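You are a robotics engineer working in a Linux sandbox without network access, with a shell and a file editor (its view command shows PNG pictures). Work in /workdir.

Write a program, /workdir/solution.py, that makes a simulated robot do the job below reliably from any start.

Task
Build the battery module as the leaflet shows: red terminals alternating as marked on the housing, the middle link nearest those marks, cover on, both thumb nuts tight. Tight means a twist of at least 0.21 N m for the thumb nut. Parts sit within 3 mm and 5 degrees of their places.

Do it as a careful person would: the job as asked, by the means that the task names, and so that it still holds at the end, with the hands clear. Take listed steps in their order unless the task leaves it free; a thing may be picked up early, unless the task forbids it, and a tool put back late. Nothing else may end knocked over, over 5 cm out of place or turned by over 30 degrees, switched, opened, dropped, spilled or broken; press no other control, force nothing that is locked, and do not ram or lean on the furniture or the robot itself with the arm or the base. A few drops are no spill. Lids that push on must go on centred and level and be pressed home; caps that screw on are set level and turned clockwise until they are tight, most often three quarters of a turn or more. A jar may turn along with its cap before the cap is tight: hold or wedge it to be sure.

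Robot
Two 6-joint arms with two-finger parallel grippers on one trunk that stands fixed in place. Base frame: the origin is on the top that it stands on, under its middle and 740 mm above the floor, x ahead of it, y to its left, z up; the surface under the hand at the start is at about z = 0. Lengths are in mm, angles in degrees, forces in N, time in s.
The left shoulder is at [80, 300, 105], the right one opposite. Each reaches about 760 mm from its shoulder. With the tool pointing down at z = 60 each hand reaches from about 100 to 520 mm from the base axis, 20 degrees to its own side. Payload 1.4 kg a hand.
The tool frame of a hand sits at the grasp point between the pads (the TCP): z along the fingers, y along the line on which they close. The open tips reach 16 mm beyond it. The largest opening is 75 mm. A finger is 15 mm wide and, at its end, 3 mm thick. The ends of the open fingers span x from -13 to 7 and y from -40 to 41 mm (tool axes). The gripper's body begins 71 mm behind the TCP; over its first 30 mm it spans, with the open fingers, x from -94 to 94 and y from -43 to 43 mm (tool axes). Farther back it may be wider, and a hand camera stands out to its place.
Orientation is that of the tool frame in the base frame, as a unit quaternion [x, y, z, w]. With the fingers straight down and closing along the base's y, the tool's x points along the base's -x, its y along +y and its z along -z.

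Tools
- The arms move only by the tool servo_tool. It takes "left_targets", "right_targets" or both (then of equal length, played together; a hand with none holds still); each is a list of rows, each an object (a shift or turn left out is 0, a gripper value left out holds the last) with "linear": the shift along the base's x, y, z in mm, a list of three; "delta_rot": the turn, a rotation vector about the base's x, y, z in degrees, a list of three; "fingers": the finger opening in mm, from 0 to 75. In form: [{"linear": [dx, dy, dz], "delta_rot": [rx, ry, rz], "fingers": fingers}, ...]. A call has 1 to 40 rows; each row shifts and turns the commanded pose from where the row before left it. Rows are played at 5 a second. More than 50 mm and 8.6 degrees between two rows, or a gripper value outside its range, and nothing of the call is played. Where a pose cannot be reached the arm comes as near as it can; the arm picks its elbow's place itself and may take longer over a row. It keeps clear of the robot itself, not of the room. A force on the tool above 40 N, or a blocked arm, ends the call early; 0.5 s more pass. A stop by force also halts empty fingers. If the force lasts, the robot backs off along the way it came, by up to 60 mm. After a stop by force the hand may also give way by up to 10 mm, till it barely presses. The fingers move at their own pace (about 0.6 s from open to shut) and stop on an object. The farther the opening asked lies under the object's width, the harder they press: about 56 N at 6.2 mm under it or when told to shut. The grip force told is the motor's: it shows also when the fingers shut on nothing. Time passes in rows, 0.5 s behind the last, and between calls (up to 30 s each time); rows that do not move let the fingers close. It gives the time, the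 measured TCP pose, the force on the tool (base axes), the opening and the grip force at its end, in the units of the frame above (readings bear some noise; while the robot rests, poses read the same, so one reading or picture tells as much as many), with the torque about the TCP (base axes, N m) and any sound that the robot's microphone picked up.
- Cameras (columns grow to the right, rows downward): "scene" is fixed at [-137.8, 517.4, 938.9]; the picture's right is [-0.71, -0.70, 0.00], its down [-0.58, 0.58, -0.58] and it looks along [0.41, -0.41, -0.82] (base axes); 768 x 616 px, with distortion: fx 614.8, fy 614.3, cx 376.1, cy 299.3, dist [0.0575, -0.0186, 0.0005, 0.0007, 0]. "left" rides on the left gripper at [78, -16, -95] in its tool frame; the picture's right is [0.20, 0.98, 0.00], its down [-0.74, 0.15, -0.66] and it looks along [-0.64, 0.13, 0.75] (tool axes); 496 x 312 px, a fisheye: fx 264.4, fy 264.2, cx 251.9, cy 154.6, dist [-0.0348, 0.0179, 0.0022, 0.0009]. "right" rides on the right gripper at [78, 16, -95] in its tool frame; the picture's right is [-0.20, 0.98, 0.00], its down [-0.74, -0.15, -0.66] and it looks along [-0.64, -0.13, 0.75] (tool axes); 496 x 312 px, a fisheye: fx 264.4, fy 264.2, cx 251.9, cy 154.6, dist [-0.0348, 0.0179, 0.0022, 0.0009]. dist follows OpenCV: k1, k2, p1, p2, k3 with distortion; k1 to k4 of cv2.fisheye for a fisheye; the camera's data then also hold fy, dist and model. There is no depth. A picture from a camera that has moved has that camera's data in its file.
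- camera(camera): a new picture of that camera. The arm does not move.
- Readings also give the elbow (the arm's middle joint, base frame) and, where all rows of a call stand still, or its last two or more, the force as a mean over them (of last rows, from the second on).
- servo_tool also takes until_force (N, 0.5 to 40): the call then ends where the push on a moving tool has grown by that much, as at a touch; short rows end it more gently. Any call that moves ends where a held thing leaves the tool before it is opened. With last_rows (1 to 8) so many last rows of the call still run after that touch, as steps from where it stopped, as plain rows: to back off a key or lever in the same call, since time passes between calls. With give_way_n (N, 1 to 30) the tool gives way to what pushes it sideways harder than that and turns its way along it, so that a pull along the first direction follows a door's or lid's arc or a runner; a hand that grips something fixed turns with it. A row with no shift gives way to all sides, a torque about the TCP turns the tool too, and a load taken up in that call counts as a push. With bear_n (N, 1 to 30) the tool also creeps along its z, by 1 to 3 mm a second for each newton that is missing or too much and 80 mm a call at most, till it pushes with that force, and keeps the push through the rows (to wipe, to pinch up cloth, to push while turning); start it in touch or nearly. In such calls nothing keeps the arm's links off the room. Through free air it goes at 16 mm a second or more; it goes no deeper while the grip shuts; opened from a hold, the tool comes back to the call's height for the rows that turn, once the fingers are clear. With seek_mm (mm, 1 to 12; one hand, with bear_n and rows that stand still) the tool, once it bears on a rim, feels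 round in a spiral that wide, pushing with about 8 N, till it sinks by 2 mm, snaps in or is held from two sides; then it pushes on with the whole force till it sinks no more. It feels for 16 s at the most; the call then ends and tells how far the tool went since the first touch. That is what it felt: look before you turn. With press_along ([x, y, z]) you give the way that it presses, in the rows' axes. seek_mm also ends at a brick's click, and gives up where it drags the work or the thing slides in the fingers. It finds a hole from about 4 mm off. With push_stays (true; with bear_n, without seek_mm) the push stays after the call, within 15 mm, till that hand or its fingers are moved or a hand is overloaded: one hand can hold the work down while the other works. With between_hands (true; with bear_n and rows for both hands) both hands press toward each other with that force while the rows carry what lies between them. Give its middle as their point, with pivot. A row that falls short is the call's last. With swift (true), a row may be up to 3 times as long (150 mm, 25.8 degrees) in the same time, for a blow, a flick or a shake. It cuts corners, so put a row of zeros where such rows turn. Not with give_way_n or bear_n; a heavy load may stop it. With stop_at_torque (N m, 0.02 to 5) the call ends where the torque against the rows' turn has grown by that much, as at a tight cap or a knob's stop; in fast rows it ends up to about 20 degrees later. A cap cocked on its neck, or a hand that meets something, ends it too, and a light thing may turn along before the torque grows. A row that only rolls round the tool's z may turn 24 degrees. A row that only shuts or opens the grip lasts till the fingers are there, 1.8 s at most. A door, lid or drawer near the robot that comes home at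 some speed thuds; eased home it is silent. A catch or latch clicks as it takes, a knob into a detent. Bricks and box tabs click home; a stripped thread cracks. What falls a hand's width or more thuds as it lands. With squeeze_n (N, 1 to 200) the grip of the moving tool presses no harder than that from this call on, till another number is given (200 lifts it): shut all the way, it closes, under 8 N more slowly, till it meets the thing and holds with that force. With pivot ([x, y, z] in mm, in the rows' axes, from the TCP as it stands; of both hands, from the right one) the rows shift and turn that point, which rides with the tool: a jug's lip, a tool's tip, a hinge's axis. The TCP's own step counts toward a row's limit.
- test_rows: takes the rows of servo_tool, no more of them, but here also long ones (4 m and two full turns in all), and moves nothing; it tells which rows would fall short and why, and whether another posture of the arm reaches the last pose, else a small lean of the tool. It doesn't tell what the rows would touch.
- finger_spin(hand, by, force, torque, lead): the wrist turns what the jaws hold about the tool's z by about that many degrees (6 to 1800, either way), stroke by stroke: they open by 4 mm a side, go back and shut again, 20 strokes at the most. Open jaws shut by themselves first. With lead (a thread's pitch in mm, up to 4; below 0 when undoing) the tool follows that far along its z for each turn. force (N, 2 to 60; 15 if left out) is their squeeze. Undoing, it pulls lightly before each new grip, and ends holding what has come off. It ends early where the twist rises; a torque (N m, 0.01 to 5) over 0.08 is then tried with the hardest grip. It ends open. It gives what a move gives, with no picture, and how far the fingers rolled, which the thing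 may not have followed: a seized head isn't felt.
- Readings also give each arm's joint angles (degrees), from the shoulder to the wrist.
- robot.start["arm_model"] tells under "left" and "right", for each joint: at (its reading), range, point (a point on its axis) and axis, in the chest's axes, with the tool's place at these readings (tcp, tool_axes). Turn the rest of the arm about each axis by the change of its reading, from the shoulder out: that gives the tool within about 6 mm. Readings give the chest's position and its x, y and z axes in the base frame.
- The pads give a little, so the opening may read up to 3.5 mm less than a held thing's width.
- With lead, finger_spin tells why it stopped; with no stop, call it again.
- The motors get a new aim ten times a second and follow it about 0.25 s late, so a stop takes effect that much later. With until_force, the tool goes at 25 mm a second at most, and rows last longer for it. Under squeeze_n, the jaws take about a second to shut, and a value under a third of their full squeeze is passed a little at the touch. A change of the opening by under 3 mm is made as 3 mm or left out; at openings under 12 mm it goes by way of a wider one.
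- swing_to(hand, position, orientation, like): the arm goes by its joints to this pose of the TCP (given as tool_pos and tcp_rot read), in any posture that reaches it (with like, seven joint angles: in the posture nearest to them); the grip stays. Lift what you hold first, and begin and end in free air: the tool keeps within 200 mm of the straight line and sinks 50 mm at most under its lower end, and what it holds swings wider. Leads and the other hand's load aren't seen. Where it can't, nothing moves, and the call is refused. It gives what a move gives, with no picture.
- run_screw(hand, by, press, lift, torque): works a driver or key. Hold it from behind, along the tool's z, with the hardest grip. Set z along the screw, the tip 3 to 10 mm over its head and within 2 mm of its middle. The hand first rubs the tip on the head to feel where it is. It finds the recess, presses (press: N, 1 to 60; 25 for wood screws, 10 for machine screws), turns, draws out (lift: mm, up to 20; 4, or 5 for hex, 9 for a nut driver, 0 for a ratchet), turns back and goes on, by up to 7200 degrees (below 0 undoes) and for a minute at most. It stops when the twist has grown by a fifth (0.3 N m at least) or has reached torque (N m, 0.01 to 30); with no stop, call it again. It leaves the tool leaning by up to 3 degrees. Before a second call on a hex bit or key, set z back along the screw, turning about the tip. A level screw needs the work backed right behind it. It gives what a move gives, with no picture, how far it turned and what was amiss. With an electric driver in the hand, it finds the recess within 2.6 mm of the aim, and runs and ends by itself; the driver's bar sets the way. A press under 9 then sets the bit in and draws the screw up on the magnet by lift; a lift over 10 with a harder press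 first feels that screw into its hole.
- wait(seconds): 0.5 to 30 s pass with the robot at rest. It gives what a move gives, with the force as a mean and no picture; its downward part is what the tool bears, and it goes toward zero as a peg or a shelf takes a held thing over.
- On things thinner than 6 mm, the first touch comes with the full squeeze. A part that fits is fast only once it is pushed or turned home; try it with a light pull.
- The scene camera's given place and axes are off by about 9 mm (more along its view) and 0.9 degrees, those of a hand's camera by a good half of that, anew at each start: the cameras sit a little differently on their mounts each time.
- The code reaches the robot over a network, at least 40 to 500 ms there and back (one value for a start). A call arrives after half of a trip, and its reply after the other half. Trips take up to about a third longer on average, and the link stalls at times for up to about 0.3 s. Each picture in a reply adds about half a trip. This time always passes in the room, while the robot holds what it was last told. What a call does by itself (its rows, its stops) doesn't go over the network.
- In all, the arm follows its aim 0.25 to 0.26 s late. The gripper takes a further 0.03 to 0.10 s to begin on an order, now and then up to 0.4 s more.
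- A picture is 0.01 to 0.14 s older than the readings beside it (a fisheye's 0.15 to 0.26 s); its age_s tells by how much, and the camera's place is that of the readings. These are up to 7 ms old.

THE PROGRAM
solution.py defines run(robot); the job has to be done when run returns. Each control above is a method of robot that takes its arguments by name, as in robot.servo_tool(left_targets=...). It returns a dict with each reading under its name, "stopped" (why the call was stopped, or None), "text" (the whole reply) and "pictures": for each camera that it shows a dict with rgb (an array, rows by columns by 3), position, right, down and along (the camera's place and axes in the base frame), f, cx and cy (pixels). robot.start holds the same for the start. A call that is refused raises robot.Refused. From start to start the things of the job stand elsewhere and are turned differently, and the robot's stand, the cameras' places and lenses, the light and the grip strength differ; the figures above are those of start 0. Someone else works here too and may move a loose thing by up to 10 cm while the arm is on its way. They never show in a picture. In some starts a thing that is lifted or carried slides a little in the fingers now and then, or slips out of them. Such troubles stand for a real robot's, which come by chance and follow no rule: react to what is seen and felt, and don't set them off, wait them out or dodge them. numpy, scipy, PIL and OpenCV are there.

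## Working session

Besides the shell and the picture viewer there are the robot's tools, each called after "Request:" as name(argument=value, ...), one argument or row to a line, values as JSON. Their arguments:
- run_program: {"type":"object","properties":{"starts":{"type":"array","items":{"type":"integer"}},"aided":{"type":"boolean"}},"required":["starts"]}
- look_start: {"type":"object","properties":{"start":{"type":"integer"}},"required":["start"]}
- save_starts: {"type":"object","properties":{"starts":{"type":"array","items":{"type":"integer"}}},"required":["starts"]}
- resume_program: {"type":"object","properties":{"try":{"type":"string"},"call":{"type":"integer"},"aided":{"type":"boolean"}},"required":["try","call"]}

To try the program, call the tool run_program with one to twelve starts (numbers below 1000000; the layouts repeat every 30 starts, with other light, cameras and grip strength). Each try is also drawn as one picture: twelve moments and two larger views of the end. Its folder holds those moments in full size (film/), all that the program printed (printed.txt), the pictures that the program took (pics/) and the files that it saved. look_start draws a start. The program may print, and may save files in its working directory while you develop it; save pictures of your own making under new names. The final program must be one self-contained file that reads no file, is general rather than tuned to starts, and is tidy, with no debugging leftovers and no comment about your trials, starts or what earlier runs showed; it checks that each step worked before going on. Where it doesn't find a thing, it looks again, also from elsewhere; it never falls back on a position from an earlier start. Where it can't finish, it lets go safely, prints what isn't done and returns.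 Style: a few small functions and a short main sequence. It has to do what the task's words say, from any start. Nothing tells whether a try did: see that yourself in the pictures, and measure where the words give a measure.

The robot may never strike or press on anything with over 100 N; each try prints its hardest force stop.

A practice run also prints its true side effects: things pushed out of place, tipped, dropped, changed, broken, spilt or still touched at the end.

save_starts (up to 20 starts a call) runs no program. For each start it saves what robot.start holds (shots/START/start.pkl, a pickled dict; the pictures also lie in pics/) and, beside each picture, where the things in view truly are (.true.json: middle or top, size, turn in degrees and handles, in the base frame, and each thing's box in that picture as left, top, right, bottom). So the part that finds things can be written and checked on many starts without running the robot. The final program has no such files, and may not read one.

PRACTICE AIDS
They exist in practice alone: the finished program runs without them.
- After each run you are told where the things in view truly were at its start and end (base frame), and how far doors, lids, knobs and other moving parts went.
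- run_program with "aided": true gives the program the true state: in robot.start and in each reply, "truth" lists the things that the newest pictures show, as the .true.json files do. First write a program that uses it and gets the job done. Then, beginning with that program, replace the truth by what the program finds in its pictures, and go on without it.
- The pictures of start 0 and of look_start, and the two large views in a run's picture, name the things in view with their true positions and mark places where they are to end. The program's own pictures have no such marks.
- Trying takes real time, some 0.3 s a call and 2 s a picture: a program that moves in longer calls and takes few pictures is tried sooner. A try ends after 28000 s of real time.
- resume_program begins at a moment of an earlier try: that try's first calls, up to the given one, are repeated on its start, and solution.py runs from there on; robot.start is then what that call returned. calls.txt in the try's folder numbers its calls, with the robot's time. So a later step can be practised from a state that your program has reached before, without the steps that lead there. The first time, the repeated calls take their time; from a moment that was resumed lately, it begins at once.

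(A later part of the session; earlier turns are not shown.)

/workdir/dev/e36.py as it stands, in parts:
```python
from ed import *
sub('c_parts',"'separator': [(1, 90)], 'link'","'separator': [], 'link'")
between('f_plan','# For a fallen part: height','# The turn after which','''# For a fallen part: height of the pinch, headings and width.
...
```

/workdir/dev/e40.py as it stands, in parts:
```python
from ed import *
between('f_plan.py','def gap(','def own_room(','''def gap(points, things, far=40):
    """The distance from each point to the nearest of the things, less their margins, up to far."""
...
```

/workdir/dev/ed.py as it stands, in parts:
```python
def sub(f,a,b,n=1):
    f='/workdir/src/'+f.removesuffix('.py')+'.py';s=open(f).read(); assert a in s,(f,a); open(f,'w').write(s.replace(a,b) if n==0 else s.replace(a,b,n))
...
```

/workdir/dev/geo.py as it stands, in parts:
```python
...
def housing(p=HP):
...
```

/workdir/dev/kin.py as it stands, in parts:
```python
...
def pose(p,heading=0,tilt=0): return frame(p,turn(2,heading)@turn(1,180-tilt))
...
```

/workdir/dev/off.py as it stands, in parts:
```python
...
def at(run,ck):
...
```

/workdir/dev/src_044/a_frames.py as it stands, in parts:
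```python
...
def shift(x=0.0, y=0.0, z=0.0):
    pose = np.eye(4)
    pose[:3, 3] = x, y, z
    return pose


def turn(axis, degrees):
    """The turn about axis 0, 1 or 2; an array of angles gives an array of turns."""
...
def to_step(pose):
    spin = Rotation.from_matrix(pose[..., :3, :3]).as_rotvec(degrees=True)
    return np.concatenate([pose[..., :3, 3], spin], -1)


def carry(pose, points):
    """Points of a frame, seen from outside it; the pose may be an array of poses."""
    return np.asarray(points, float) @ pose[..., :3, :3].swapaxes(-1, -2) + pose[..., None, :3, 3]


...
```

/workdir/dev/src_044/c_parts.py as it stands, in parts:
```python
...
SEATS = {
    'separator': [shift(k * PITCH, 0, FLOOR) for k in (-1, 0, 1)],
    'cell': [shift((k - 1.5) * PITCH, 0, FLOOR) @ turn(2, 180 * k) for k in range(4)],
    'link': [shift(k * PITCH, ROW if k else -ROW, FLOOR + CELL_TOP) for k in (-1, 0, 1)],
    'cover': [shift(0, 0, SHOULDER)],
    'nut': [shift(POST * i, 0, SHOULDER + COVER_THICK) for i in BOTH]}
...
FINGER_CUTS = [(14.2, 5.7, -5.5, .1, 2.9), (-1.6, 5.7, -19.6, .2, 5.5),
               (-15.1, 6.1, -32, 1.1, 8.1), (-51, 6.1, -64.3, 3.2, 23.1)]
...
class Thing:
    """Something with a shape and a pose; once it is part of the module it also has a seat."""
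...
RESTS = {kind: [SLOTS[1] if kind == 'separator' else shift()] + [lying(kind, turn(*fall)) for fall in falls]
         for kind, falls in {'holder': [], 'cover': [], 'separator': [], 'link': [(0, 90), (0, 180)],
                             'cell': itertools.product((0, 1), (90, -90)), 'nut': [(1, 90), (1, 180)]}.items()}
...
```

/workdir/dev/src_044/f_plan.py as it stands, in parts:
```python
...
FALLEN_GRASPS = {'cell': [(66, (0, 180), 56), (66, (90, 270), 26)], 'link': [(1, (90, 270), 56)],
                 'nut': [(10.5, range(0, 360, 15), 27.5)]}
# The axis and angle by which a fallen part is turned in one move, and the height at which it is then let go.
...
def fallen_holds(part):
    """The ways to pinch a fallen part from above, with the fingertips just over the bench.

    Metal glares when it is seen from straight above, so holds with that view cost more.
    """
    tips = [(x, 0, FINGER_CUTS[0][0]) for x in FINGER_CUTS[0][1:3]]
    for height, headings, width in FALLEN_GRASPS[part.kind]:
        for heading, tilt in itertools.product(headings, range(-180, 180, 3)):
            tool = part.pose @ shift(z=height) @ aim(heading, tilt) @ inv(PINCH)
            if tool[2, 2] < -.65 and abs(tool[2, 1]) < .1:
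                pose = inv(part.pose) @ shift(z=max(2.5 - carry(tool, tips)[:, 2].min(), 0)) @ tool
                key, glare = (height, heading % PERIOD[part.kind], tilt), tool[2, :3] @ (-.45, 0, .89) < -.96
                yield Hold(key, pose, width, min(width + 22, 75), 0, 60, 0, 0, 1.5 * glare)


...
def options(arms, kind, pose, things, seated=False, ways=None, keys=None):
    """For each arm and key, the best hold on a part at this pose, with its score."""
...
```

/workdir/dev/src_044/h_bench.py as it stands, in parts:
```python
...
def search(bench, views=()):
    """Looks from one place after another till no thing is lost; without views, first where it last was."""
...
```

View /workdir/runs/044_start169/film.png

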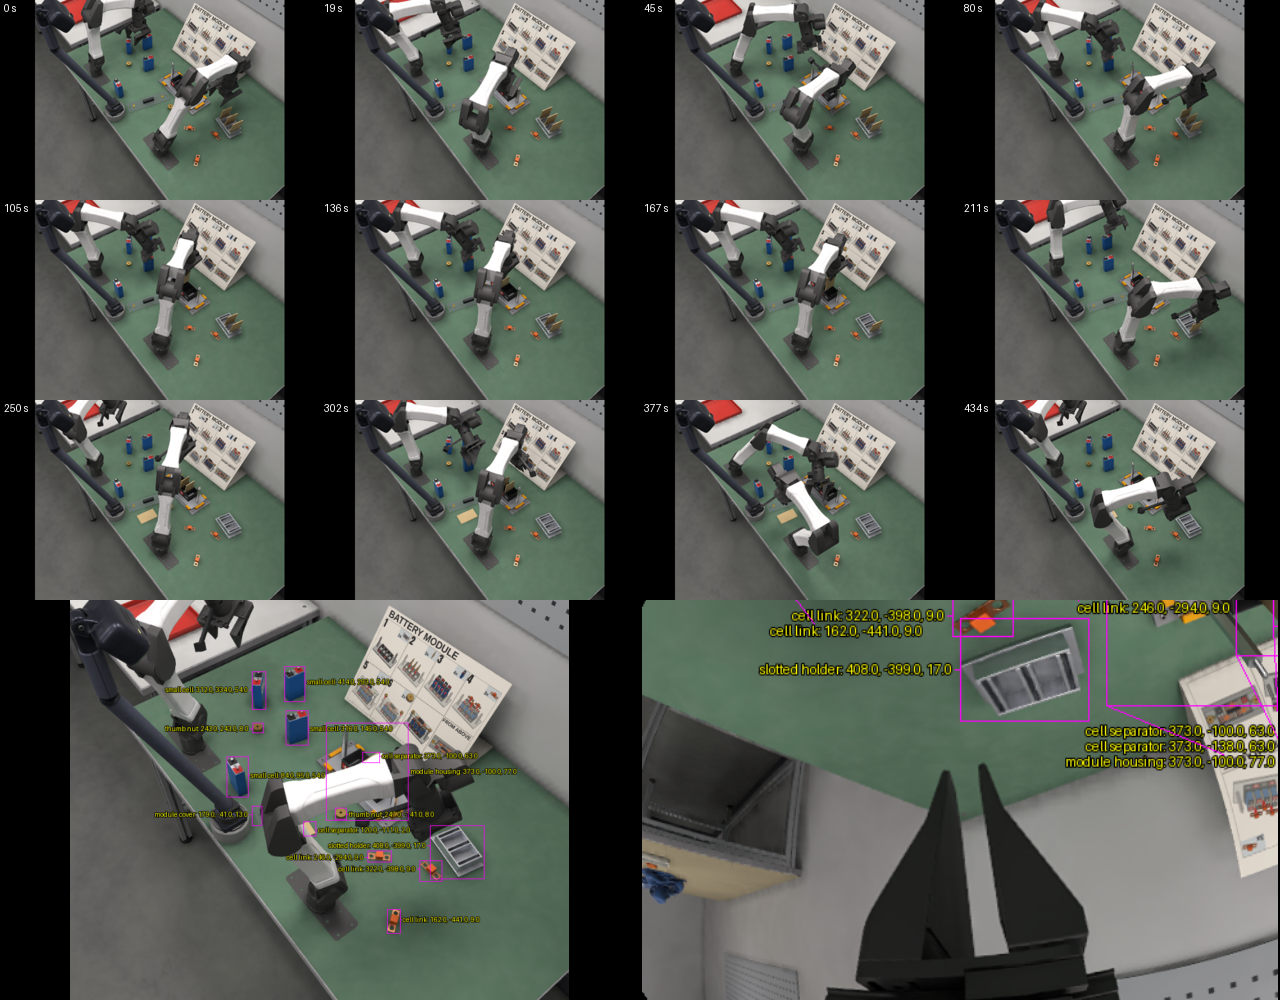

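```bash
cd /workdir; cat src/c_parts.py; sed -n 85,135p runs/044_start169/calls.txt | tr '\n' ';'; ls runs/044_start169/pics | grep png | tr '\n' ' '
```

```text
PITCH, FLOOR, RIM, POST, SHOULDER, STUD = 38.3, 16, 55.5, 102.5, 132.5, 148
CELL_TOP, TERMINAL, ROW, COVER_THICK = 98, 108, 16, 5
SLOTS = [shift(x, 0, 8) for x in (-42, 0, 42)]
BOTH = -1, 1
# The leaflet's steps, with the seats in the housing's frame; its marks are on the side of negative y.
SEATS = {
    'separator': [shift(k * PITCH, 0, FLOOR) for k in (-1, 0, 1)],
    'cell': [shift((k - 1.5) * PITCH, 0, FLOOR) @ turn(2, 180 * k) for k in range(4)],
    'link': [shift(k * PITCH, ROW if k else -ROW, FLOOR + CELL_TOP) for k in (-1, 0, 1)],
    'cover': [shift(0, 0, SHOULDER)],
    'nut': [shift(POST * i, 0, SHOULDER + COVER_THICK) for i in BOTH]}

MODELS = {
    'housing': Model(
        [box(0, 0, 287.4, 127.3, 0, 6, STEEL), box(0, 0, 240, 100, 6, FLOOR, STEEL)]
        + [box(100 * i, 57 * j, 28.7, 12, 6, 17, AMBER) for i in BOTH for j in BOTH]
        + [box(127.6 * i, 0, 12, 58.8, 6, 17, AMBER) for i in BOTH]
        + [box(0, 30.7 * j, 149, 3.5, FLOOR, RIM, BLACK) for j in BOTH]
        + [box(72.8 * i, 0, 3.5, 64.8, FLOOR, RIM, BLACK) for i in BOTH]
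        + [box(k * PITCH, 0, 11, 62, FLOOR, RIM - 2, BLACK) for k in (-1, 0, 1)]
        + [box(k * PITCH, -32.4, 28, .4, 22.8, 44.7, RED) for k in (-1.5, .5)]
        + [rod(POST * i, 0, 7.25, FLOOR, SHOULDER, STEEL, 6) for i in BOTH]
        + [rod(POST * i, 0, 3, SHOULDER, STUD, STEEL, 8) for i in BOTH]),
    'leaflet': Model(
        [([(-210, -95, 0), (210, -95, 0), (210, -88, 0), (-210, -88, 0)],
          [(-210, 56, 262), (210, 56, 262), (210, 63, 262), (-210, 63, 262)], PAPER),
         box(0, 4, 420, 184, 0, 3, BULK), box(0, 20, 300, 8, 0, 180, BULK)]),
    'holder': Model([box(0, 0, 123, 70, 0, 7.5, STEEL), box(0, 0, 99, 69, 7.5, 32, STEEL)]),
    'separator': Model([box(0, 0, 4, 55.4, 0, 93.7, TAN)]),
    'cell': Model(
        [box(0, 0, 25.6, 55.4, 0, 96, BLUE), box(0, 0, 24.5, 54, 96, 96.3, STEEL),
         box(0, -ROW, 21.3, 20.3, 96, CELL_TOP, RED), box(0, ROW, 21.3, 20.3, 96, CELL_TOP, BLACK)]
        + [rod(0, ROW * j, 3.5, CELL_TOP, TERMINAL, STEEL, 8) for j in BOTH]),
    'link': Model(
        [box(0, 0, 56, 17, 0, 2, COPPER), box(0, 0, 17.3, 16.5, 2, 16.5, ORANGE)]
        + [rod(19.1 * i, 0, 4.9, 1.9, 2.1, OTHER) for i in BOTH]),
    'cover': Model(
        [box(0, 0, 232, 58, 4.5, COVER_THICK, OTHER), box(0, 0, 60, 12.4, COVER_THICK, 25, BLACK)]
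        + [prism([(82 * i - 7.3, -7), (82 * i + 7.3, -7), (82 * i, 6.5)], 5, 5.1, YELLOW) for i in BOTH]),
    'nut': Model(
        [rod(0, 0, 14.1, 5, 16, BRASS, 20), rod(0, 0, 6.6, .1, 5, BRASS)]
        + [rod(0, 0, 2.8, z, z + .1, HOLE) for z in (0, 16)]),
    'mast': Model([rod(0, 0, 50, 0, 45, BULK), rod(0, 0, 42, 45, 75, BULK),
                   (rod(0, 0, 26, 75, 650, BULK, 8)[0], rod(-200, 0, 30, 75, 650, BULK, 8)[1], BULK)]),
    'wall': Model([box(0, 100, 2000, 200, 0, 900, BULK)]),
}

# Cuts through a finger, from its tip: z, front and back x, inner and outer y beyond the gap.
FINGER_CUTS = [(14.2, 5.7, -5.5, .1, 2.9), (-1.6, 5.7, -19.6, .2, 5.5),
               (-15.1, 6.1, -32, 1.1, 8.1), (-51, 6.1, -64.3, 3.2, 23.1)]


def finger(sign):
    rings = [[(front, sign * inner, z), (front, sign * outer, z), (back, sign * outer, z), (back, sign * inner, z)]
             for z, front, back, inner, outer in FINGER_CUTS]
    solids = [(low, high, BLACK) for low, high in zip(rings, rings[1:])]
    return Model(solids + [box(-45, sign * 14, 103, 26, -68, -51, BULK)])


FINGERS = {sign: finger(sign) for sign in BOTH}
GRIPPER = Model([box(-42, 0, 94, 90, -95, -66, BULK), rod(-44, 0, 32, -170, -95, BULK, 8)], 6)
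CAMERA = Model([box(0, 0, 30, 30, -26, 4, BULK)], 4)
LINKS = [Model([rod(0, 0, 54, -105, 40, BULK)], 3)] + [Model([solid], 15) for solid in (
    box(0, 0, 64, 84, 25, 295, BULK), box(-52, 0, 76, 70, -20, 275, BULK),
    box(0, 0, 64, 70, -25, 50, BULK), box(-32, 0, 126, 60, -30, 30, BULK))]
# The space round an arm's foot plate that the robot keeps its hands out of.
OVAL = np.array([(35, 92), (22, 105), (-22, 105), (-35, 92), (-35, -92), (-22, -105), (22, -105), (35, -92)])
FOOT = Model([prism(OVAL, -105, -61, BULK),
              (prism(OVAL, -61, 0, BULK)[0], prism(OVAL * (.63, .88), 0, -48, BULK)[1], BULK)])


class Thing:
    """Something with a shape and a pose; once it is part of the module it also has a seat."""

    def __init__(self, kind, pose, model=None, margin=0, rest=np.eye(4)):
        self.kind, self.pose, self.model, self.margin = kind, pose, model or MODELS[kind], margin
        self.rest, self.seat, self.mishaps = rest, None, []
        self.round = kind == 'nut' and abs(rest[2, 2]) > .5


def lying(kind, pose):
    """The part, turned like this pose, with its first solid over the origin and its lowest point on the bench."""
    corners, middle = carry(pose, MODELS[kind].edges[:, 0]), np.mean(MODELS[kind].solids[0][:2], axis=(0, 1))
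    return shift(*-carry(pose, middle)[0, :2], -corners[:, 2].min()) @ pose


# The ways in which a part can come to rest: upright first, then fallen over.
RESTS = {kind: [SLOTS[1] if kind == 'separator' else shift()] + [lying(kind, turn(*fall)) for fall in falls]
         for kind, falls in {'holder': [], 'cover': [], 'separator': [], 'link': [(0, 90), (0, 180)],
                             'cell': itertools.product((0, 1), (90, -90)), 'nut': [(1, 90), (1, 180)]}.items()}


def upright(pose):
    return pose[2, 2] > .5


def bodies(things, upset=False):
    """The things as one rigid body on the bench: as it rests now and, if it may be upset, in every other way."""
    first = things[0]
    rests = sorted(RESTS[first.kind], key=lambda rest: -rest[2, :3] @ first.pose[2, :3])
    for rest in rests if upset else rests[:1]:
        slots = [rest @ inv(first.pose) @ thing.pose for thing in things]
        solids = [(carry(slot, low), carry(slot, high), colour)
                  for thing, slot in zip(things, slots) for low, high, colour in thing.model.solids]
        yield Thing(first.kind, first.pose @ inv(rests[0]), Model(solids), rest=rest)


def move_together(things, pose):
    """Moves the things as one rigid body, so that the first gets this pose."""
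    change = pose @ inv(things[0].pose)
    for thing in things:
        thing.pose = change @ thing.pose


85 211.2 s servo_tool;86 211.3 s camera;87 215.9 s servo_tool;88 216.0 s camera;89 219.9 s servo_tool;90 223.6 s servo_tool;91 227.2 s servo_tool;92 228.4 s servo_tool;93 230.6 s servo_tool;94 236.2 s servo_tool;95 243.1 s servo_tool;96 243.9 s servo_tool;97 245.1 s servo_tool;98 246.8 s servo_tool;99 248.4 s servo_tool;100 250.0 s servo_tool;101 252.8 s servo_tool;102 253.0 s camera;103 253.2 s camera;104 258.1 s servo_tool;105 258.3 s camera;106 258.5 s camera;107 263.1 s servo_tool;108 263.2 s camera;109 263.4 s camera;110 267.8 s servo_tool;111 267.9 s camera;112 272.8 s servo_tool;113 272.9 s camera;114 276.0 s test_rows;115 284.6 s servo_tool;116 286.2 s servo_tool;117 286.3 s camera;118 289.5 s servo_tool;119 289.6 s camera;120 292.6 s test_rows;121 295.0 s servo_tool;122 295.1 s camera;123 301.6 s servo_tool;124 301.7 s camera;125 305.1 s test_rows;126 308.7 s servo_tool;127 308.8 s camera;128 312.2 s servo_tool;129 312.3 s camera;130 316.1 s test_rows;131 320.8 s servo_tool;132 320.9 s camera;133 322.9 s test_rows;134 328.1 s servo_tool;135 328.2 s camera;000_left.png 000_right.png 000_scene.png 002_left.png 006_left.png 009_left.png 012_right.png 015_right.png 019_right.png 020_scene.png 024_left.png 027_left.png 031_left.png 035_right.png 037_right.png 040_right.png 046_right.png 050_right.png 059_right.png 060_left.png 073_right.png 074_left.png 078_right.png 080_right.png 090_right.png 091_left.png 103_right.png 104_left.png 108_right.png 111_right.png 128_right.png 129_left.png 131_right.png 132_left.png 134_right.png 136_left.png 138_left.png 140_right.png 145_left.png 147_right.png 150_left.png 153_right.png 156_left.png 158_right.png 162_left.png 165_right.png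 169_left.png 172_right.png 175_left.png 178_right.png 182_left.png 185_right.png 188_left.png 192_right.png 195_left.png 198_right.png 202_left.png 205_right.png 208_left.png 211_right.png 
```

```bash
cd /workdir; cat src/e_arm.py; cat src/b_shapes.py
```

```text
# ---------------------------------------------------------------- arms

JOINTS = [((0, 0, 0), 2), ((20, 0, 0), 1), ((0, 0, 264), 1), ((-60, 0, 245), 1), ((0, 0, 74), 0), ((0, 0, 0), 2)]
TOOL = shift(44, 0, 166.3)
LIMITS = np.array([[-140, -88, 26, -88, -88, -118], [140, 118, 175, 88, 88, 118]])
ROOMY = LIMITS + np.outer((1, -1), (4, 4, 18, 6, 6, 6))
# How far the base, the joints' zeros and the tool may be from where the readings have them.
ARM_DOUBT = np.array([15, 15, 8, 1, 1.5, 2.5, 1, 2, 2, 3, 3, 3, 1.5, 1.5, 1.5, .5, .5, .5])


def chain(angles):
    """The frames of the six joints and of the tool, from the shoulder."""
    frames = [np.eye(4)]
    for (offset, axis), angle in zip(JOINTS, np.moveaxis(angles, -1, 0)):
        frames.append(frames[-1] @ shift(*offset) @ turn(axis, angle))
    return frames[1:] + [frames[-1] @ TOOL]


def unchain(pose):
    """The joint angles for tool poses seen from the shoulder; nan where they are too far."""
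    x, y, z = np.moveaxis((pose @ inv(TOOL))[..., :3, 3], -1, 0)
    bearing = np.arctan2(y, x)
    axes = turn(2, -np.degrees(bearing)) @ pose
    pitch = np.arctan2(axes[..., 0, 2], axes[..., 2, 2]) % (2 * np.pi)
    out, up = np.hypot(x, y) - 20 - 74 * np.sin(pitch), z - 74 * np.cos(pitch)
    upper, fore = 264, np.hypot(60, 245)
    cosine = (out ** 2 + up ** 2 - upper ** 2 - fore ** 2) / (2 * upper * fore)
    bend = np.arccos(np.where(abs(cosine) < 1, cosine, np.nan))
    shoulder = np.arctan2(out, up) - np.arctan2(fore * np.sin(bend), upper + fore * cosine)
    elbow = bend + np.arctan2(60, 245)
    return np.degrees(np.stack([bearing, shoulder, elbow, pitch - shoulder - elbow, np.arcsin(-axes[..., 1, 2]),
                                np.arctan2(axes[..., 1, 0], axes[..., 1, 1])], -1))


def slack(angles):
    """Degrees left to the nearest joint limit; toward the stretched elbow they count less."""
    return np.nan_to_num(np.minimum((angles - LIMITS[0]) / (1, 1, 4, 1, 1, 1), LIMITS[1] - angles).min(-1), nan=-99)


def friction(angles):
    """How far each joint trails its command; the shoulder's share grows with the reach."""
    return np.array([.42, .3 + norm(chain(angles)[-1][:2, 3]) / 400, .9, .68, .6, .52])


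def tremor(angles):
    """The widest swing of the shake that frees the joints."""
    return friction(angles) * (2.1, 2.1, -2.1, 2.1, 2.1, 2.1)


def aim(heading, tilt):
    """The tool pointing down, then tilted so that the fingers lead toward the heading."""
    return turn(2, heading) @ turn(1, 180 - tilt)


def ease(count):
    """Shares of a way that start and end slowly."""
    return .5 - .5 * np.cos(np.linspace(0, np.pi, count + 1))


class Arm:
    """One arm: its calibration, its readings and moves that allow for its joints' friction."""

    def __init__(self, robot, side):
        self.robot, self.side, self.sign = robot, side, 1 if side == 'left' else -1
        self.base = shift(60, 300 * self.sign, 105)
        self.errors, self.sightings, self.places = np.zeros(18), [], []
        self.drift = np.eye(4)
        self.bias, self.other = np.zeros(6), None
        self.load, self.hold, self.grip = None, None, None
        self.read(robot.start)
        self.command, self.stopped = self.reading, False
        self.lens = View(robot.start['pictures'][side])
        self.mount = inv(self.reading) @ self.lens.pose

    def read(self, reply):
        """Takes the joint readings, sharpened by the finer reading of the tool's place."""
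        joints = np.delete(reply[self.side + '_joint angles'], 2) - np.array([0, 0, 0, 0, 90, 0])
        joints[[0, 4, 5]] *= -self.sign
        places = (self.base @ chain(joints + np.vstack([np.zeros(6), .1 * np.eye(6)]))[-1])[:, :3, 3]
        slopes, miss = (places[1:] - places[0]) / .1, reply[self.side + '_tool_pos'] - places[0]
        self.angles = joints + np.linalg.solve(slopes @ slopes.T + 10 * np.eye(6), slopes @ miss)
        self.reading = self.base @ chain(self.angles)[-1]
        self.twist, self.squeeze = reply[self.side + '_moment'][2], reply[self.side + '_grasp_force']
        self.opening, self.force = reply[self.side + '_grip_width'], np.array(reply[self.side + '_contact_force'])
        if self.load:
            self.load.pose = self.tool() @ self.grip

    def frames(self, angles, errors=None):
        """The true frames of the joints and the tool at these readings."""
        base, zeros, tool = (self.errors if errors is None else errors).reshape(3, 6)
        shoulder = self.drift @ self.base @ to_pose(base)
        frames = [shoulder @ pose for pose in chain(angles + zeros)]
        return frames[:-1] + [frames[-1] @ to_pose(tool)]

    def tool(self, angles=None):
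        return self.frames(self.angles if angles is None else angles)[-1]

    def solve(self, pose):
        base, zeros, tool = self.errors.reshape(3, 6)
        return unchain(inv(self.drift @ self.base @ to_pose(base)) @ pose @ inv(to_pose(tool))) - zeros

    def anchor(self, view=None):
        """Takes what a fitted view tells of the hand's true pose, for small moves; no view forgets it."""
        self.drift = view.pose @ inv(self.tool() @ self.mount) @ self.drift if view else np.eye(4)

    def pieces(self, angles, opening, errors=None):
        """The arm's models with their poses: links from the base on, gripper, camera, fingers."""
        *joints, tool = self.frames(angles, errors)
        return (list(zip(LINKS, joints)) + [(GRIPPER, tool), (CAMERA, tool @ self.mount)]
                + [(FINGERS[sign], tool @ shift(y=sign * opening / 2)) for sign in BOTH])

    def body(self, angles=None):
        pieces = self.pieces(self.angles if angles is None else angles, self.opening)
        return [Thing('arm', pose, model, 0 if model is LINKS[0] else 15) for model, pose in pieces]

    def calibrate(self):
        """Fits the arm's errors to its sightings: joint readings, true camera pose and landmark."""
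        angles, seen, marks = (np.array(column) for column in zip(*self.sightings))

        def misses(errors):
            cameras = self.frames(angles, errors)[-1] @ self.mount
            return to_step(inv(marks) @ cameras @ inv(seen) @ marks) / (1, 1, 1, .3, .3, .3)

        for scale in (50, 10, 4, 2, 2, 2):
            now = misses(self.errors)
            slopes = np.array([(misses(self.errors + step / 100) - now).ravel() for step in np.diag(ARM_DOUBT)]) * 100
            pull = slopes / np.repeat(1 + (now ** 2).mean(1) / scale ** 2, 6)
            steps = np.linalg.solve(pull @ slopes.T + np.eye(len(pull)), pull @ now.ravel() + self.errors / ARM_DOUBT)
            self.errors = self.errors - steps * ARM_DOUBT

    def rows(self, path):
        """The rows for these joint angles, one each or more where it would be too long, and their last pose."""
        rows, goals = [], self.base @ chain(np.clip(path + self.bias, LIMITS[0] + .5, LIMITS[1] - .5))[-1]
        for last, goal in itertools.pairwise([self.command, *goals]):
            step = np.r_[goal[:3, 3] - last[:3, 3], to_step(goal @ inv(last))[3:]]
            count = int(max(norm(step[:3]) / 48, norm(step[3:]) / 8.2)) + 1
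            rows += [{'linear': list(step[:3] / count), 'delta_rot': list(step[3:] / count)}] * count
        return rows, goals[-1]

    def would_halt(self, path):
        """Whether the robot says that it would halt the hand on this path; it is asked only near its body."""
        if self.tool(path[[0, -1]])[:, 0, 3].min() > 240:
            return False
        reply = self.robot.test_rows(**{self.side + '_targets': self.rows(path)[0][:40]})
        return any('fall short' in name for name in reply)

    def play(self, path, **options):
        rows, self.command = self.rows(path)
        for first in range(0, len(rows), 40):
            self.send(rows[first:first + 40], **options)

    def send(self, rows, **options):
        reply = self.robot.servo_tool(**{self.side + '_targets': rows}, **options)
        self.read(reply)
        self.other.read(reply)
        moving = 'linear' in rows[0]
        if reply['stopped'] or moving and any('out of reach' in name for name in reply):
            self.command, self.stopped = self.reading, True
            if moving:
                raise Trouble(reply['stopped'] or 'a move fell short')
        if self.load and self.opening < 1.5:
            raise Trouble(f'the {self.load.kind} has slipped out')

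    def follow(self, path, shake=0, touching=False, **options):
        """Moves along a path of joint angles, each joint led by its friction.

        A fading shake of that many rows at the end frees the joints, so that they rest where they are told.
        Unless the tool is touching something, what is then missing is learnt as sag. Where the robot would
        halt the hand, shake, lead and sag are cut down.
        """
        path = np.array(path)
        if slack(path).min() < min(slack(self.angles) - .5, 0):
            raise Trouble('a move is out of reach')
        speeds = np.gradient(path, axis=0)
        speeds *= np.ptp(path, axis=0).max() / (abs(speeds).max(1, keepdims=True) + 1e-9)
        lead = friction(path[-1]) * np.clip(speeds / .3, -1, 1)
        for size, share in (1, 1), (.75, 1), (.55, 1), (.55, .5), (.3, .5), (0, 0):
            lead, self.bias = lead * share, self.bias * share
            waves = np.r_[np.linspace(size, min(size, 1 / 3), shake) * (-1) ** np.arange(shake), 0]
            ending = np.outer(waves, tremor(path[-1])) if shake else lead[-1]
            plan = np.vstack([path + lead, path[-1] + ending])
            if not self.would_halt(plan):
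                break
        else:
            raise Barred(f'the {self.side} arm would be halted')
        self.play(plan, **options)
        if shake and not touching and self.stopped:
            # A stop has reset the commanded pose; where the arm now rests tells what it became.
            self.command, self.stopped = self.base @ chain(self.angles + self.bias)[-1], False
        elif size == 1 and not touching and not self.stopped and norm(self.force) < 9:
            self.bias += (.7 if shake else .5) * np.clip(path[-1] - self.angles, -3, 3)

    def sweep(self, *stops):
        """The path from here through these joint angles, at travelling speed."""
        corners = np.array([self.angles, *stops])
        moves = norm(np.diff(self.tool(corners)[:, :3, 3], axis=0), axis=1) / 42
        turns = abs(np.diff(corners, axis=0)).max(1) / 8
        times = np.r_[0, np.cumsum(np.maximum(moves, turns) + 1e-6)]
        moments = ease(int(times[-1] * 1.4) + 2) * times[-1]
        return np.column_stack([np.interp(moments, times, column) for column in corners.T])

    def line(self, goal, pace=10):
        """The path that takes the tool straight to the goal, by about that many mm a row."""
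        start = self.tool()
        step = to_step(inv(start) @ goal)
        count = int(max(norm(step[:3]) / pace, norm(step[3:]) / 4)) + 1
        return self.solve(np.array([blend(start, goal, share) for share in ease(count)]))

    def settle(self, goal, within=1.2):
        """Goes straight to the goal and corrects till the tool is there; its height matters less."""
        for _ in range(4):
            miss = (goal - self.tool())[:3, 3] * (1, 1, .5)
            if norm(miss) < within and apart(goal, self.tool())[1] < .3 + within / 2:
                break
            self.follow(self.line(goal), shake=12)

    def set_fingers(self, opening, squeeze=200):
        self.send([{'fingers': opening}, {}], squeeze_n=squeeze)


# ---------------------------------------------------------------- shapes

# A HOLE is darker than what is round it; OTHER is any colour; BULK is for rough shapes that are not fitted.
TABLE, STEEL, BLACK, AMBER, RED, BLUE, TAN, ORANGE, COPPER, BRASS, YELLOW, PAPER, HOLE, OTHER, BULK = range(15)


def prism(corners, bottom, top, colour):
    return [(x, y, bottom) for x, y in corners], [(x, y, top) for x, y in corners], colour


def box(x, y, length, width, bottom, top, colour):
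    signs = (-1, -1), (1, -1), (1, 1), (-1, 1)
    return prism([(x + i * length / 2, y + j * width / 2) for i, j in signs], bottom, top, colour)


def rod(x, y, radius, bottom, top, colour, sides=12):
    angles = np.arange(sides) * 2 * np.pi / sides
    return prism(np.c_[x + radius * np.cos(angles), y + radius * np.sin(angles)], bottom, top, colour)


class Model:
    """Convex solids, each given by its bottom ring, top ring and colour, with a margin to keep."""

    def __init__(self, solids, margin=0):
        self.margin = margin
        self.solids = [(np.array(low, float), np.array(high, float), colour) for low, high, colour in solids]
        normals, offsets, edges = [], [], []
        for low, high, _ in self.solids:
            low2, high2 = np.roll(low, -1, 0), np.roll(high, -1, 0)
            faces = np.vstack([np.cross(high2 - low, high - low2),
                               np.cross(low, low2).sum(0), np.cross(high, high2).sum(0)])
            middles = np.vstack([(low + low2 + high + high2) / 4, low.mean(0), high.mean(0)])
            faces = unit(faces * ((middles - middles[-2:].mean(0)) * faces).sum(1, keepdims=True))
            normals.append(faces)
            offsets.append((faces * middles).sum(1))
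            sides = faces[:-2]
            for edge in ((low, low2, sides, faces[-2]), (high, high2, sides, faces[-1]),
                         (low, high, sides, np.roll(sides, 1, 0))):
                edges.append(np.stack(np.broadcast_arrays(*edge), 1))
        self.first_face = np.cumsum([0] + [len(faces) for faces in normals[:-1]])
        self.normals, self.offsets, self.edges = np.vstack(normals), np.concatenate(offsets), np.vstack(edges)
        self.colours = np.array([colour for _, _, colour in solids])
        self.edge_colours = np.repeat(self.colours, [3 * len(low) for low, _, _ in solids])
        self.low, self.high = self.edges[:, 0].min(0), self.edges[:, 0].max(0)
        self.middle, self.radius = (self.low + self.high) / 2, norm(self.high - self.low) / 2

    def distance(self, points):
        """How far the points lie outside (negative: inside); near corners it errs on the low side."""
        heights = self.normals @ points.T - self.offsets[:, None]
        return np.min([solid.max(0) for solid in np.split(heights, self.first_face[1:])], axis=0)

    def cast(self, pose, rays):
        """Depth and colour where rays from the origin first meet the model at this pose."""
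        slopes = (rays @ pose[:3, :3] @ self.normals.T).astype(np.float32)
        slopes[slopes == 0] = 1e-9
        depths = (self.offsets - self.normals @ inv(pose)[:3, 3]).astype(np.float32) / slopes
        enter = np.maximum.reduceat(np.where(slopes < 0, depths, 0), self.first_face, 1)
        leave = np.minimum.reduceat(np.where(slopes > 0, depths, 1e5), self.first_face, 1)
        enter[enter >= leave] = np.inf
        return enter.min(1), self.colours[enter.argmin(1)]

    def skin(self):
        """Points all over the surface."""
        points, spacing = [], 9 + 1.3 * self.margin
        for low, high, _ in self.solids:
            quads = [(low[k - 1], low[k], high[k - 1], high[k]) for k in range(len(low))]
            quads += [ring[np.array([0, 1, 3, 2]) * len(ring) // 4] for ring in (low, high)]
            for a, b, c, d in quads:
                for t in np.linspace(0, 1, int(max(norm(c - a), norm(d - b)) / spacing) + 2):
                    start, end = a + t * (c - a), b + t * (d - b)
                    points.append(np.linspace(start, end, int(norm(end - start) / spacing) + 2))
        points = np.vstack(points)
        return points[np.unique(np.round(points / (0.6 * spacing)), axis=0, return_index=True)[1]]
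```

```bash
cd /workdir/dev; export OMP_NUM_THREADS=1 OPENBLAS_NUM_THREADS=1; python3 - <<'E'
from ed import *
sub('c_parts.py',"'separator': [], 'link'","'separator': [(1, 90)], 'link'")
sub('f_plan.py',"""                 'nut': [(10.5, range(0, 360, 15), 27.5)]}""","""                 'nut': [(10.5, range(0, 360, 15), 27.5)], 'separator': [(86, (0, 180), 56)]}""")
sub('f_plan.py',"""    tips = [(x, 0, FINGER_CUTS[0][0]) for x in FINGER_CUTS[0][1:3]]
""","""    tips = [(x, 0, FINGER_CUTS[0][0]) for x in FINGER_CUTS[0][1:3]]
    above = .2 if part.kind == 'separator' else 2.5
""")
sub('f_plan.py',"max(2.5 - carry(tool, tips)","max(above - carry(tool, tips)")
E
ls ../runs/043_start150/ck* ../runs/041_start1[24]*/ck*.pkl | tr '\n' ' ' | cut -c1-1500
cat > t83.py <<'E'
import off,numpy as np,glob,re,sys,pickle
from off import *
for d in sorted(sum((glob.glob('/workdir/runs/%s'%p) for p in sys.argv[1:]),[])):
    run=d.split('/')[-1];ck=min(glob.glob(d+'/ck*.pkl'),key=lambda s:int(re.search(r'ck(\d+)',s)[1])).split('/')[-1][:-4]
    b=at(run,ck);print(run,np.round(to_step(b.housing.pose)))
    part=Thing('separator',RESTS['separator'][1])
    seats=[b.housing.pose@s for s in SEATS['separator']]
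    for drop in (26,):
      ways=[h._replace(drop=drop,back=30) for h in fallen_holds(part)]
      for k,seat in enumerate(seats):
        things=[t for t in b.things if t.kind!='separator']+[Thing('separator',s) for s in seats if s is not seat]
        out=[]
        for flip in 0,180:
            o=options(b.arms,'separator',seat@turn(2,flip),things,True,ways)
            out+=['%s%d:%d(%.0f)'%(a.side[0],flip,key[2],s) for (a,key),(s,h) in o.items()]
        print('  ',drop,k,' '.join(out))
o=options(b.arms,'separator',shift(250,-100)@turn(2,90)@part.pose,[],False,list(fallen_holds(part)))
print(['%s:%s(%.0f)'%(a.side[0],key,s) for (a,key),(s,h) in o.items()])
E
python3 t83.py '043*' '041*'
```

```text
../runs/041_start122/ck126.pkl ../runs/041_start122/ck163.pkl ../runs/041_start122/ck197.pkl ../runs/041_start122/ck224.pkl ../runs/041_start122/ck251.pkl ../runs/041_start122/ck277.pkl ../runs/041_start122/ck312.pkl ../runs/041_start122/ck33.pkl ../runs/041_start122/ck341.pkl ../runs/041_start122/ck499.pkl ../runs/041_start122/ck56.pkl ../runs/041_start122/ck652.pkl ../runs/041_start122/ck77.pkl ../runs/041_start122/ck99.pkl ../runs/041_start126/ck1123.pkl ../runs/041_start126/ck116.pkl ../runs/041_start126/ck148.pkl ../runs/041_start126/ck171.pkl ../runs/041_start126/ck196.pkl ../runs/041_start126/ck222.pkl ../runs/041_start126/ck262.pkl ../runs/041_start126/ck307.pkl ../runs/041_start126/ck31.pkl ../runs/041_start126/ck317.pkl ../runs/041_start126/ck348.pkl ../runs/041_start126/ck358.pkl ../runs/041_start126/ck367.pkl ../runs/041_start126/ck397.pkl ../runs/041_start126/ck434.pkl ../runs/041_start126/ck464.pkl ../runs/041_start126/ck498.pkl ../runs/041_start126/ck528.pkl ../runs/041_start126/ck561.pkl ../runs/041_start126/ck588.pkl ../runs/041_start126/ck61.pkl ../runs/041_start126/ck740.pkl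 ../runs/041_start126/ck89.pkl ../runs/041_start128/ck1150.pkl ../runs/041_start128/ck134.pkl ../runs/041_start128/ck166.pkl ../runs/041_start128/ck207.pkl ../runs/041_start128/ck247.pkl ../runs/041_start128/ck284.pkl ../runs/041_start128/ck318.pkl ../runs/041_start128/ck33.pkl ../runs/041_start128/ck363.pkl ../runs/041_start128/ck378.pkl ../runs/041_start128/ck388.pkl ../runs/041_start1
041_start122 [363. -99.   0.  -0.   0. -91.]
   26 0 l0:42(-2) l0:45(-2) l0:48(-3) l0:51(-3) l0:54(-3) l0:57(-3) l0:60(-4) l0:63(-6) l0:66(-5) l0:69(-4) l0:72(-4) l0:75(-6) l0:78(-6) l0:81(-4) l0:84(-4) l0:87(-5) l0:90(-6) l0:93(-6)
   26 1 l0:42(-3) l0:45(-2) l0:48(-3) l0:51(-3) l0:54(-3) l0:57(-3) l0:60(-3) l0:63(-3) l0:66(-4) l0:69(-8) r180:42(-1) r180:45(-1) r180:48(-3) r180:51(-3) r180:54(-3) r180:57(-3) r180:60(-3) r180:63(-3) r180:66(-4) r180:69(-8)
   26 2 r180:42(-1) r180:45(-1) r180:48(-3) r180:51(-3) r180:54(-3) r180:57(-3) r180:60(-4) r180:63(-6) r180:66(-5) r180:69(-4) r180:72(-4) r180:75(-7) r180:-75(-4) r180:-72(-2) r180:-69(-2) r180:-66(-2) r180:-63(-2) r180:-60(-2) r180:-57(-2) r180:-54(-2) r180:-51(-2) r180:-48(-2) r180:-45(-1) r180:-42(-1)
041_start126 [ 404.  165.    0.   -0.    0. -134.]
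   26 0 
   26 1 l180:42(-2) l180:45(-2) l180:48(-3) l180:51(-3) l180:54(-3) l180:57(-3) l180:60(-3) l180:63(-4) l180:66(-4) l180:69(-9) r180:45(-6) r180:48(-6) r180:51(-6) r180:54(-6) r180:57(-9)
   26 2 l180:42(-8) l180:45(-8) l180:48(-9) l180:-60(-7) l180:-57(-5) l180:-54(-4) l180:-51(-4) l180:-48(-4) l180:-45(-4) l180:-42(-4) r180:42(-2) r180:45(-2) r180:48(-3) r180:51(-3) r180:54(-3) r180:57(-3) r180:60(-4) r180:63(-6) r180:66(-5) r180:69(-4) r180:72(-4) r180:75(-6) r180:78(-6) r180:81(-4) r180:84(-4) r180:87(-5) r180:90(-6) r180:93(-6)
041_start128 [365. 157.   0.  -0.   0. -88.]
   26 0 l0:-48(-8) l0:-45(-7) l0:-42(-7)
   26 1 l0:42(-2) l0:45(-2) l0:48(-3) l0:51(-3) l0:54(-3) l0:57(-3) l0:60(-3) l0:63(-4) l0:66(-5) l0:69(-10) r180:45(-6) r180:48(-5) r180:51(-4) r180:54(-3) r180:57(-3) r180:60(-3) r180:63(-3) r180:66(-4) r180:69(-8)
   26 2 l0:42(-11) r180:42(-3) r180:45(-2) r180:48(-3) r180:51(-3) r180:54(-3) r180:57(-3) r180:60(-4) r180:63(-6) r180:66(-5) r180:69(-4) r180:72(-4) r180:75(-6) r180:78(-6) r180:81(-4) r180:84(-4) r180:87(-5) r180:90(-6) r180:93(-6)
041_start131 [373.   0.   0.  -0.  -0. -87.]
   26 0 l0:42(-1) l0:45(-1) l0:48(-3) l0:51(-3) l0:54(-3) l0:57(-3) l0:60(-4) l0:63(-6) l0:66(-4) l0:69(-4) l0:72(-4) l0:75(-6) l0:78(-6) l0:81(-5) l0:84(-5) l0:87(-5) l0:90(-7)
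   26 1 l0:42(-1) l0:45(-1) l0:48(-3) l0:51(-3) l0:54(-3) l0:57(-3) l0:60(-3) l0:63(-3) l0:66(-4) l0:69(-8) r180:42(-1) r180:45(-1) r180:48(-3) r180:51(-3) r180:54(-3) r180:57(-3) r180:60(-3) r180:63(-3) r180:66(-4) r180:69(-8)
   26 2 r180:42(-1) r180:45(-1) r180:48(-3) r180:51(-3) r180:54(-3) r180:57(-3) r180:60(-4) r180:63(-6) r180:66(-4) r180:69(-4) r180:72(-4) r180:75(-6) r180:78(-7) r180:81(-5) r180:84(-5) r180:87(-6) r180:90(-7) r180:93(-13) r180:-63(-7) r180:-60(-4) r180:-57(-3) r180:-54(-3) r180:-51(-3) r180:-48(-3) r180:-45(-2) r180:-42(-2)
041_start137 [369.  97.   0.  -0.   0. -92.]
   26 0 l0:42(-1) l0:45(-1) l0:48(-3) l0:51(-3) l0:54(-3) l0:57(-3) l0:60(-4) l0:63(-6) l0:66(-5) l0:69(-4) l0:72(-4) l0:75(-8) l0:-63(-16) l0:-60(-2) l0:-57(-2) l0:-54(-2) l0:-51(-2) l0:-48(-2) l0:-45(-2) l0:-42(-1)
   26 1 l0:42(-1) l0:45(-1) l0:48(-3) l0:51(-3) l0:54(-3) l0:57(-3) l0:60(-3) l0:63(-3) l0:66(-4) l0:69(-8) r180:42(-2) r180:45(-2) r180:48(-3) r180:51(-3) r180:54(-3) r180:57(-3) r180:60(-3) r180:63(-3) r180:66(-4) r180:69(-8)
   26 2 r180:42(-2) r180:45(-2) r180:48(-3) r180:51(-3) r180:54(-3) r180:57(-3) r180:60(-4) r180:63(-6) r180:66(-5) r180:69(-4) r180:72(-4) r180:75(-6) r180:78(-6) r180:81(-4) r180:84(-4) r180:87(-5) r180:90(-6)
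041_start140 [335. -94.   0.  -0.   0. -45.]
   26 0 l0:42(-1) l0:45(-1) l0:48(-3) l0:51(-3) l0:54(-3) l0:57(-3) l0:60(-4) l0:63(-6) l0:66(-4) l0:69(-4) l0:72(-4) l0:75(-6) l0:78(-6) l0:81(-4) l0:84(-4) l0:87(-5) l0:90(-6) l0:93(-6)
   26 1 l0:42(-1) l0:45(-1) l0:48(-3) l0:51(-3) l0:54(-3) l0:57(-3) l0:60(-3) l0:63(-3) l0:66(-4) l0:69(-8)
   26 2 
041_start141 [370. 157.   0.  -0.   0. -90.]
   26 0 l0:-57(-7) l0:-54(-5) l0:-51(-5) l0:-48(-5) l0:-45(-4) l0:-42(-4)
   26 1 l0:42(-2) l0:45(-2) l0:48(-3) l0:51(-3) l0:54(-3) l0:57(-4) l0:60(-7) r180:45(-3) r180:48(-4) r180:51(-3) r180:54(-3) r180:57(-3) r180:60(-3) r180:63(-3) r180:66(-4) r180:69(-8)
   26 2 r180:42(-2) r180:45(-2) r180:48(-3) r180:51(-3) r180:54(-3) r180:57(-3) r180:60(-4) r180:63(-6) r180:66(-5) r180:69(-4) r180:72(-4) r180:75(-6) r180:78(-6) r180:81(-4) r180:84(-4) r180:87(-5) r180:90(-6) r180:93(-6)
041_start142 [369.  -1.  -0.  -0.   0. -91.]
   26 0 l0:42(-1) l0:45(-1) l0:48(-3) l0:51(-3) l0:54(-3) l0:57(-3) l0:60(-4) l0:63(-6) l0:66(-4) l0:69(-4) l0:72(-4) l0:75(-6) l0:78(-7) l0:81(-5) l0:84(-5) l0:87(-6) l0:-60(-6) l0:-57(-4) l0:-54(-3) l0:-51(-3) l0:-48(-3) l0:-45(-3) l0:-42(-2)
   26 1 l0:42(-2) l0:45(-1) l0:48(-3) l0:51(-3) l0:54(-3) l0:57(-3) l0:60(-3) l0:63(-3) l0:66(-4) l0:69(-8) r180:42(-1) r180:45(-1) r180:48(-3) r180:51(-3) r180:54(-3) r180:57(-3) r180:60(-3) r180:63(-3) r180:66(-4) r180:69(-8)
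   26 2 r180:42(-1) r180:45(-1) r180:48(-3) r180:51(-3) r180:54(-3) r180:57(-3) r180:60(-4) r180:63(-6) r180:66(-4) r180:69(-4) r180:72(-4) r180:75(-6) r180:78(-7) r180:81(-5) r180:84(-5) r180:87(-6) r180:90(-7) r180:-57(-7) r180:-54(-5) r180:-51(-5) r180:-48(-4) r180:-45(-4) r180:-42(-4)
041_start144 [ 362. -209.    0.   -0.    0.  -89.]
   26 0 l0:48(-5) l0:51(-4) l0:54(-4) l0:57(-4) l0:60(-4) l0:63(-6) l0:66(-5) l0:69(-4) l0:72(-4) l0:75(-6) l0:78(-6) l0:81(-4) l0:84(-4) l0:87(-5) l0:90(-6) l0:93(-6) l0:96(-7)
   26 1 l0:54(-5) l0:57(-4) l0:60(-4) l0:63(-4) l0:66(-4) l0:69(-8)
   26 2 
041_start148 [375. 108.   0.   0.   0. -92.]
   26 0 l0:42(-1) l0:45(-1) l0:48(-3) l0:51(-3) l0:54(-3) l0:57(-3) l0:60(-5) l0:-60(-4) l0:-57(-2) l0:-54(-2) l0:-51(-2) l0:-48(-2) l0:-45(-2) l0:-42(-1)
   26 1 l0:42(-1) l0:45(-1) l0:48(-3) l0:51(-3) l0:54(-3) l0:57(-3) l0:60(-3) l0:63(-3) l0:66(-4) l0:69(-8) r180:42(-2) r180:45(-2) r180:48(-3) r180:51(-3) r180:54(-3) r180:57(-3) r180:60(-3) r180:63(-3) r180:66(-4) r180:69(-8)
   26 2 l0:42(-5) l0:45(-5) r180:42(-2) r180:45(-1) r180:48(-3) r180:51(-3) r180:54(-3) r180:57(-3) r180:60(-4) r180:63(-6) r180:66(-5) r180:69(-4) r180:72(-4) r180:75(-6) r180:78(-6) r180:81(-4) r180:84(-4) r180:87(-5) r180:90(-6)
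041_start149 [ 400.  166.    0.   -0.    0. -134.]
   26 0 
   26 1 l180:42(-2) l180:45(-2) l180:48(-3) l180:51(-3) l180:54(-3) l180:57(-3) l180:60(-3) l180:63(-4) l180:66(-4) l180:69(-9) r180:45(-3) r180:48(-4) r180:51(-3) r180:54(-3) r180:57(-3) r180:60(-3) r180:63(-3) r180:66(-4) r180:69(-8)
   26 2 l180:45(-8) l180:48(-9) l180:-63(-8) l180:-60(-6) l180:-57(-4) l180:-54(-4) l180:-51(-4) l180:-48(-4) l180:-45(-3) l180:-42(-3) r180:42(-2) r180:45(-2) r180:48(-3) r180:51(-3) r180:54(-3) r180:57(-3) r180:60(-4) r180:63(-6) r180:66(-5) r180:69(-4) r180:72(-4) r180:75(-6) r180:78(-6) r180:81(-4) r180:84(-4) r180:87(-5) r180:90(-6) r180:93(-6)
041_start92 [370. -97.   0.  -0.   0. -91.]
   26 0 l0:42(-2) l0:45(-2) l0:48(-3) l0:51(-3) l0:54(-3) l0:57(-3) l0:60(-4) l0:63(-6) l0:66(-5) l0:69(-4) l0:72(-4) l0:75(-6) l0:78(-6) l0:81(-4) l0:84(-4) l0:87(-5) l0:90(-6) l0:93(-6) l0:96(-8)
   26 1 l0:42(-3) l0:45(-2) l0:48(-3) l0:51(-3) l0:54(-3) l0:57(-3) l0:60(-3) l0:63(-3) l0:66(-4) l0:69(-8) r180:42(-1) r180:45(-1) r180:48(-3) r180:51(-3) r180:54(-3) r180:57(-3) r180:60(-3) r180:63(-3) r180:66(-4) r180:69(-8)
   26 2 r180:42(-1) r180:45(-1) r180:48(-3) r180:51(-3) r180:54(-3) r180:57(-3) r180:60(-4) r180:63(-6) r180:66(-5) r180:69(-4) r180:72(-4) r180:75(-7) r180:-75(-4) r180:-72(-2) r180:-69(-2) r180:-66(-2) r180:-63(-2) r180:-60(-2) r180:-57(-2) r180:-54(-2) r180:-51(-2) r180:-48(-2) r180:-45(-2) r180:-42(-1)
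043_start150 [371.  99.   0.  -0.   0. -90.]
   26 0 l0:42(-1) l0:45(-1) l0:48(-3) l0:51(-3) l0:54(-3) l0:57(-3) l0:60(-4) l0:63(-6) l0:66(-5) l0:69(-4) l0:72(-4) l0:75(-7) l0:-78(-5) l0:-75(-4) l0:-72(-2) l0:-69(-2) l0:-66(-2) l0:-63(-2) l0:-60(-2) l0:-57(-2) l0:-54(-2) l0:-51(-2) l0:-48(-2) l0:-45(-2) l0:-42(-1)
   26 1 l0:42(-1) l0:45(-1) l0:48(-3) l0:51(-3) l0:54(-3) l0:57(-3) l0:60(-3) l0:63(-3) l0:66(-4) l0:69(-8) r180:42(-2) r180:45(-2) r180:48(-3) r180:51(-3) r180:54(-3) r180:57(-3) r180:60(-3) r180:63(-3) r180:66(-4) r180:69(-8)
   26 2 r180:42(-2) r180:45(-2) r180:48(-3) r180:51(-3) r180:54(-3) r180:57(-3) r180:60(-4) r180:63(-6) r180:66(-5) r180:69(-4) r180:72(-4) r180:75(-6) r180:78(-6) r180:81(-4) r180:84(-4) r180:87(-5) r180:90(-6) r180:93(-6)
043_start166 [385.  94.   0.   0.  -0. -92.]
   26 0 l0:42(-1) l0:45(-1) l0:48(-3) l0:51(-4) l0:54(-4) l0:-60(-2) l0:-57(-2) l0:-54(-2) l0:-51(-2) l0:-48(-2) l0:-45(-1) l0:-42(-1)
   26 1 l0:42(-1) l0:45(-1) l0:48(-3) l0:51(-3) l0:54(-3) l0:57(-3) l0:60(-3) l0:63(-3) l0:66(-4) l0:69(-8) r180:42(-2) r180:45(-2) r180:48(-3) r180:51(-3) r180:54(-3) r180:57(-3) r180:60(-3) r180:63(-3) r180:66(-4) r180:69(-8)
   26 2 r180:42(-1) r180:45(-1) r180:48(-3) r180:51(-3) r180:54(-3) r180:57(-3) r180:60(-4) r180:63(-6) r180:66(-5) r180:69(-4) r180:72(-4) r180:75(-6) r180:78(-6) r180:81(-4) r180:84(-4) r180:87(-5) r180:90(-6) r180:93(-7)
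['l:(86, 0, -96)(-9)', 'l:(86, 0, -93)(-4)', 'l:(86, 0, -90)(-3)', 'l:(86, 0, -87)(-3)', 'l:(86, 0, -84)(-3)', 'l:(86, 0, -81)(-3)', 'l:(86, 0, -78)(-3)', 'l:(86, 0, -75)(-3)', 'l:(86, 0, -72)(-3)', 'l:(86, 0, -69)(-3)', 'l:(86, 0, -66)(-3)', 'l:(86, 0, -63)(-3)', 'l:(86, 0, -60)(-3)', 'l:(86, 0, -57)(-3)', 'l:(86, 0, -54)(-3)', 'l:(86, 0, -51)(-3)', 'l:(86, 0, -48)(-3)', 'l:(86, 0, -45)(-3)', 'l:(86, 0, -42)(-3)', 'r:(86, 0, 66)(-11)', 'r:(86, 0, 69)(-6)', 'r:(86, 0, 72)(-5)', 'r:(86, 0, 75)(-5)', 'r:(86, 0, 78)(-5)', 'r:(86, 0, 81)(-3)', 'r:(86, 0, 84)(-3)', 'r:(86, 0, 87)(-3)', 'r:(86, 0, 90)(-3)', 'r:(86, 0, 93)(-3)', 'r:(86, 0, 96)(-3)', 'r:(86, 0, 99)(-3)', 'r:(86, 0, 102)(-3)', 'r:(86, 0, 105)(-3)', 'r:(86, 0, 108)(-3)', 'r:(86, 0, 111)(-3)', 'r:(86, 0, 114)(-3)', 'r:(86, 0, 117)(-3)', 'r:(86, 0, 120)(-3)', 'r:(86, 0, 123)(-3)', 'r:(86, 0, 126)(-3)', 'r:(86, 0, 129)(-3)', 'r:(86, 0, 132)(-3)', 'r:(86, 0, 135)(-3)', 'r:(86, 0, 138)(-3)']
```

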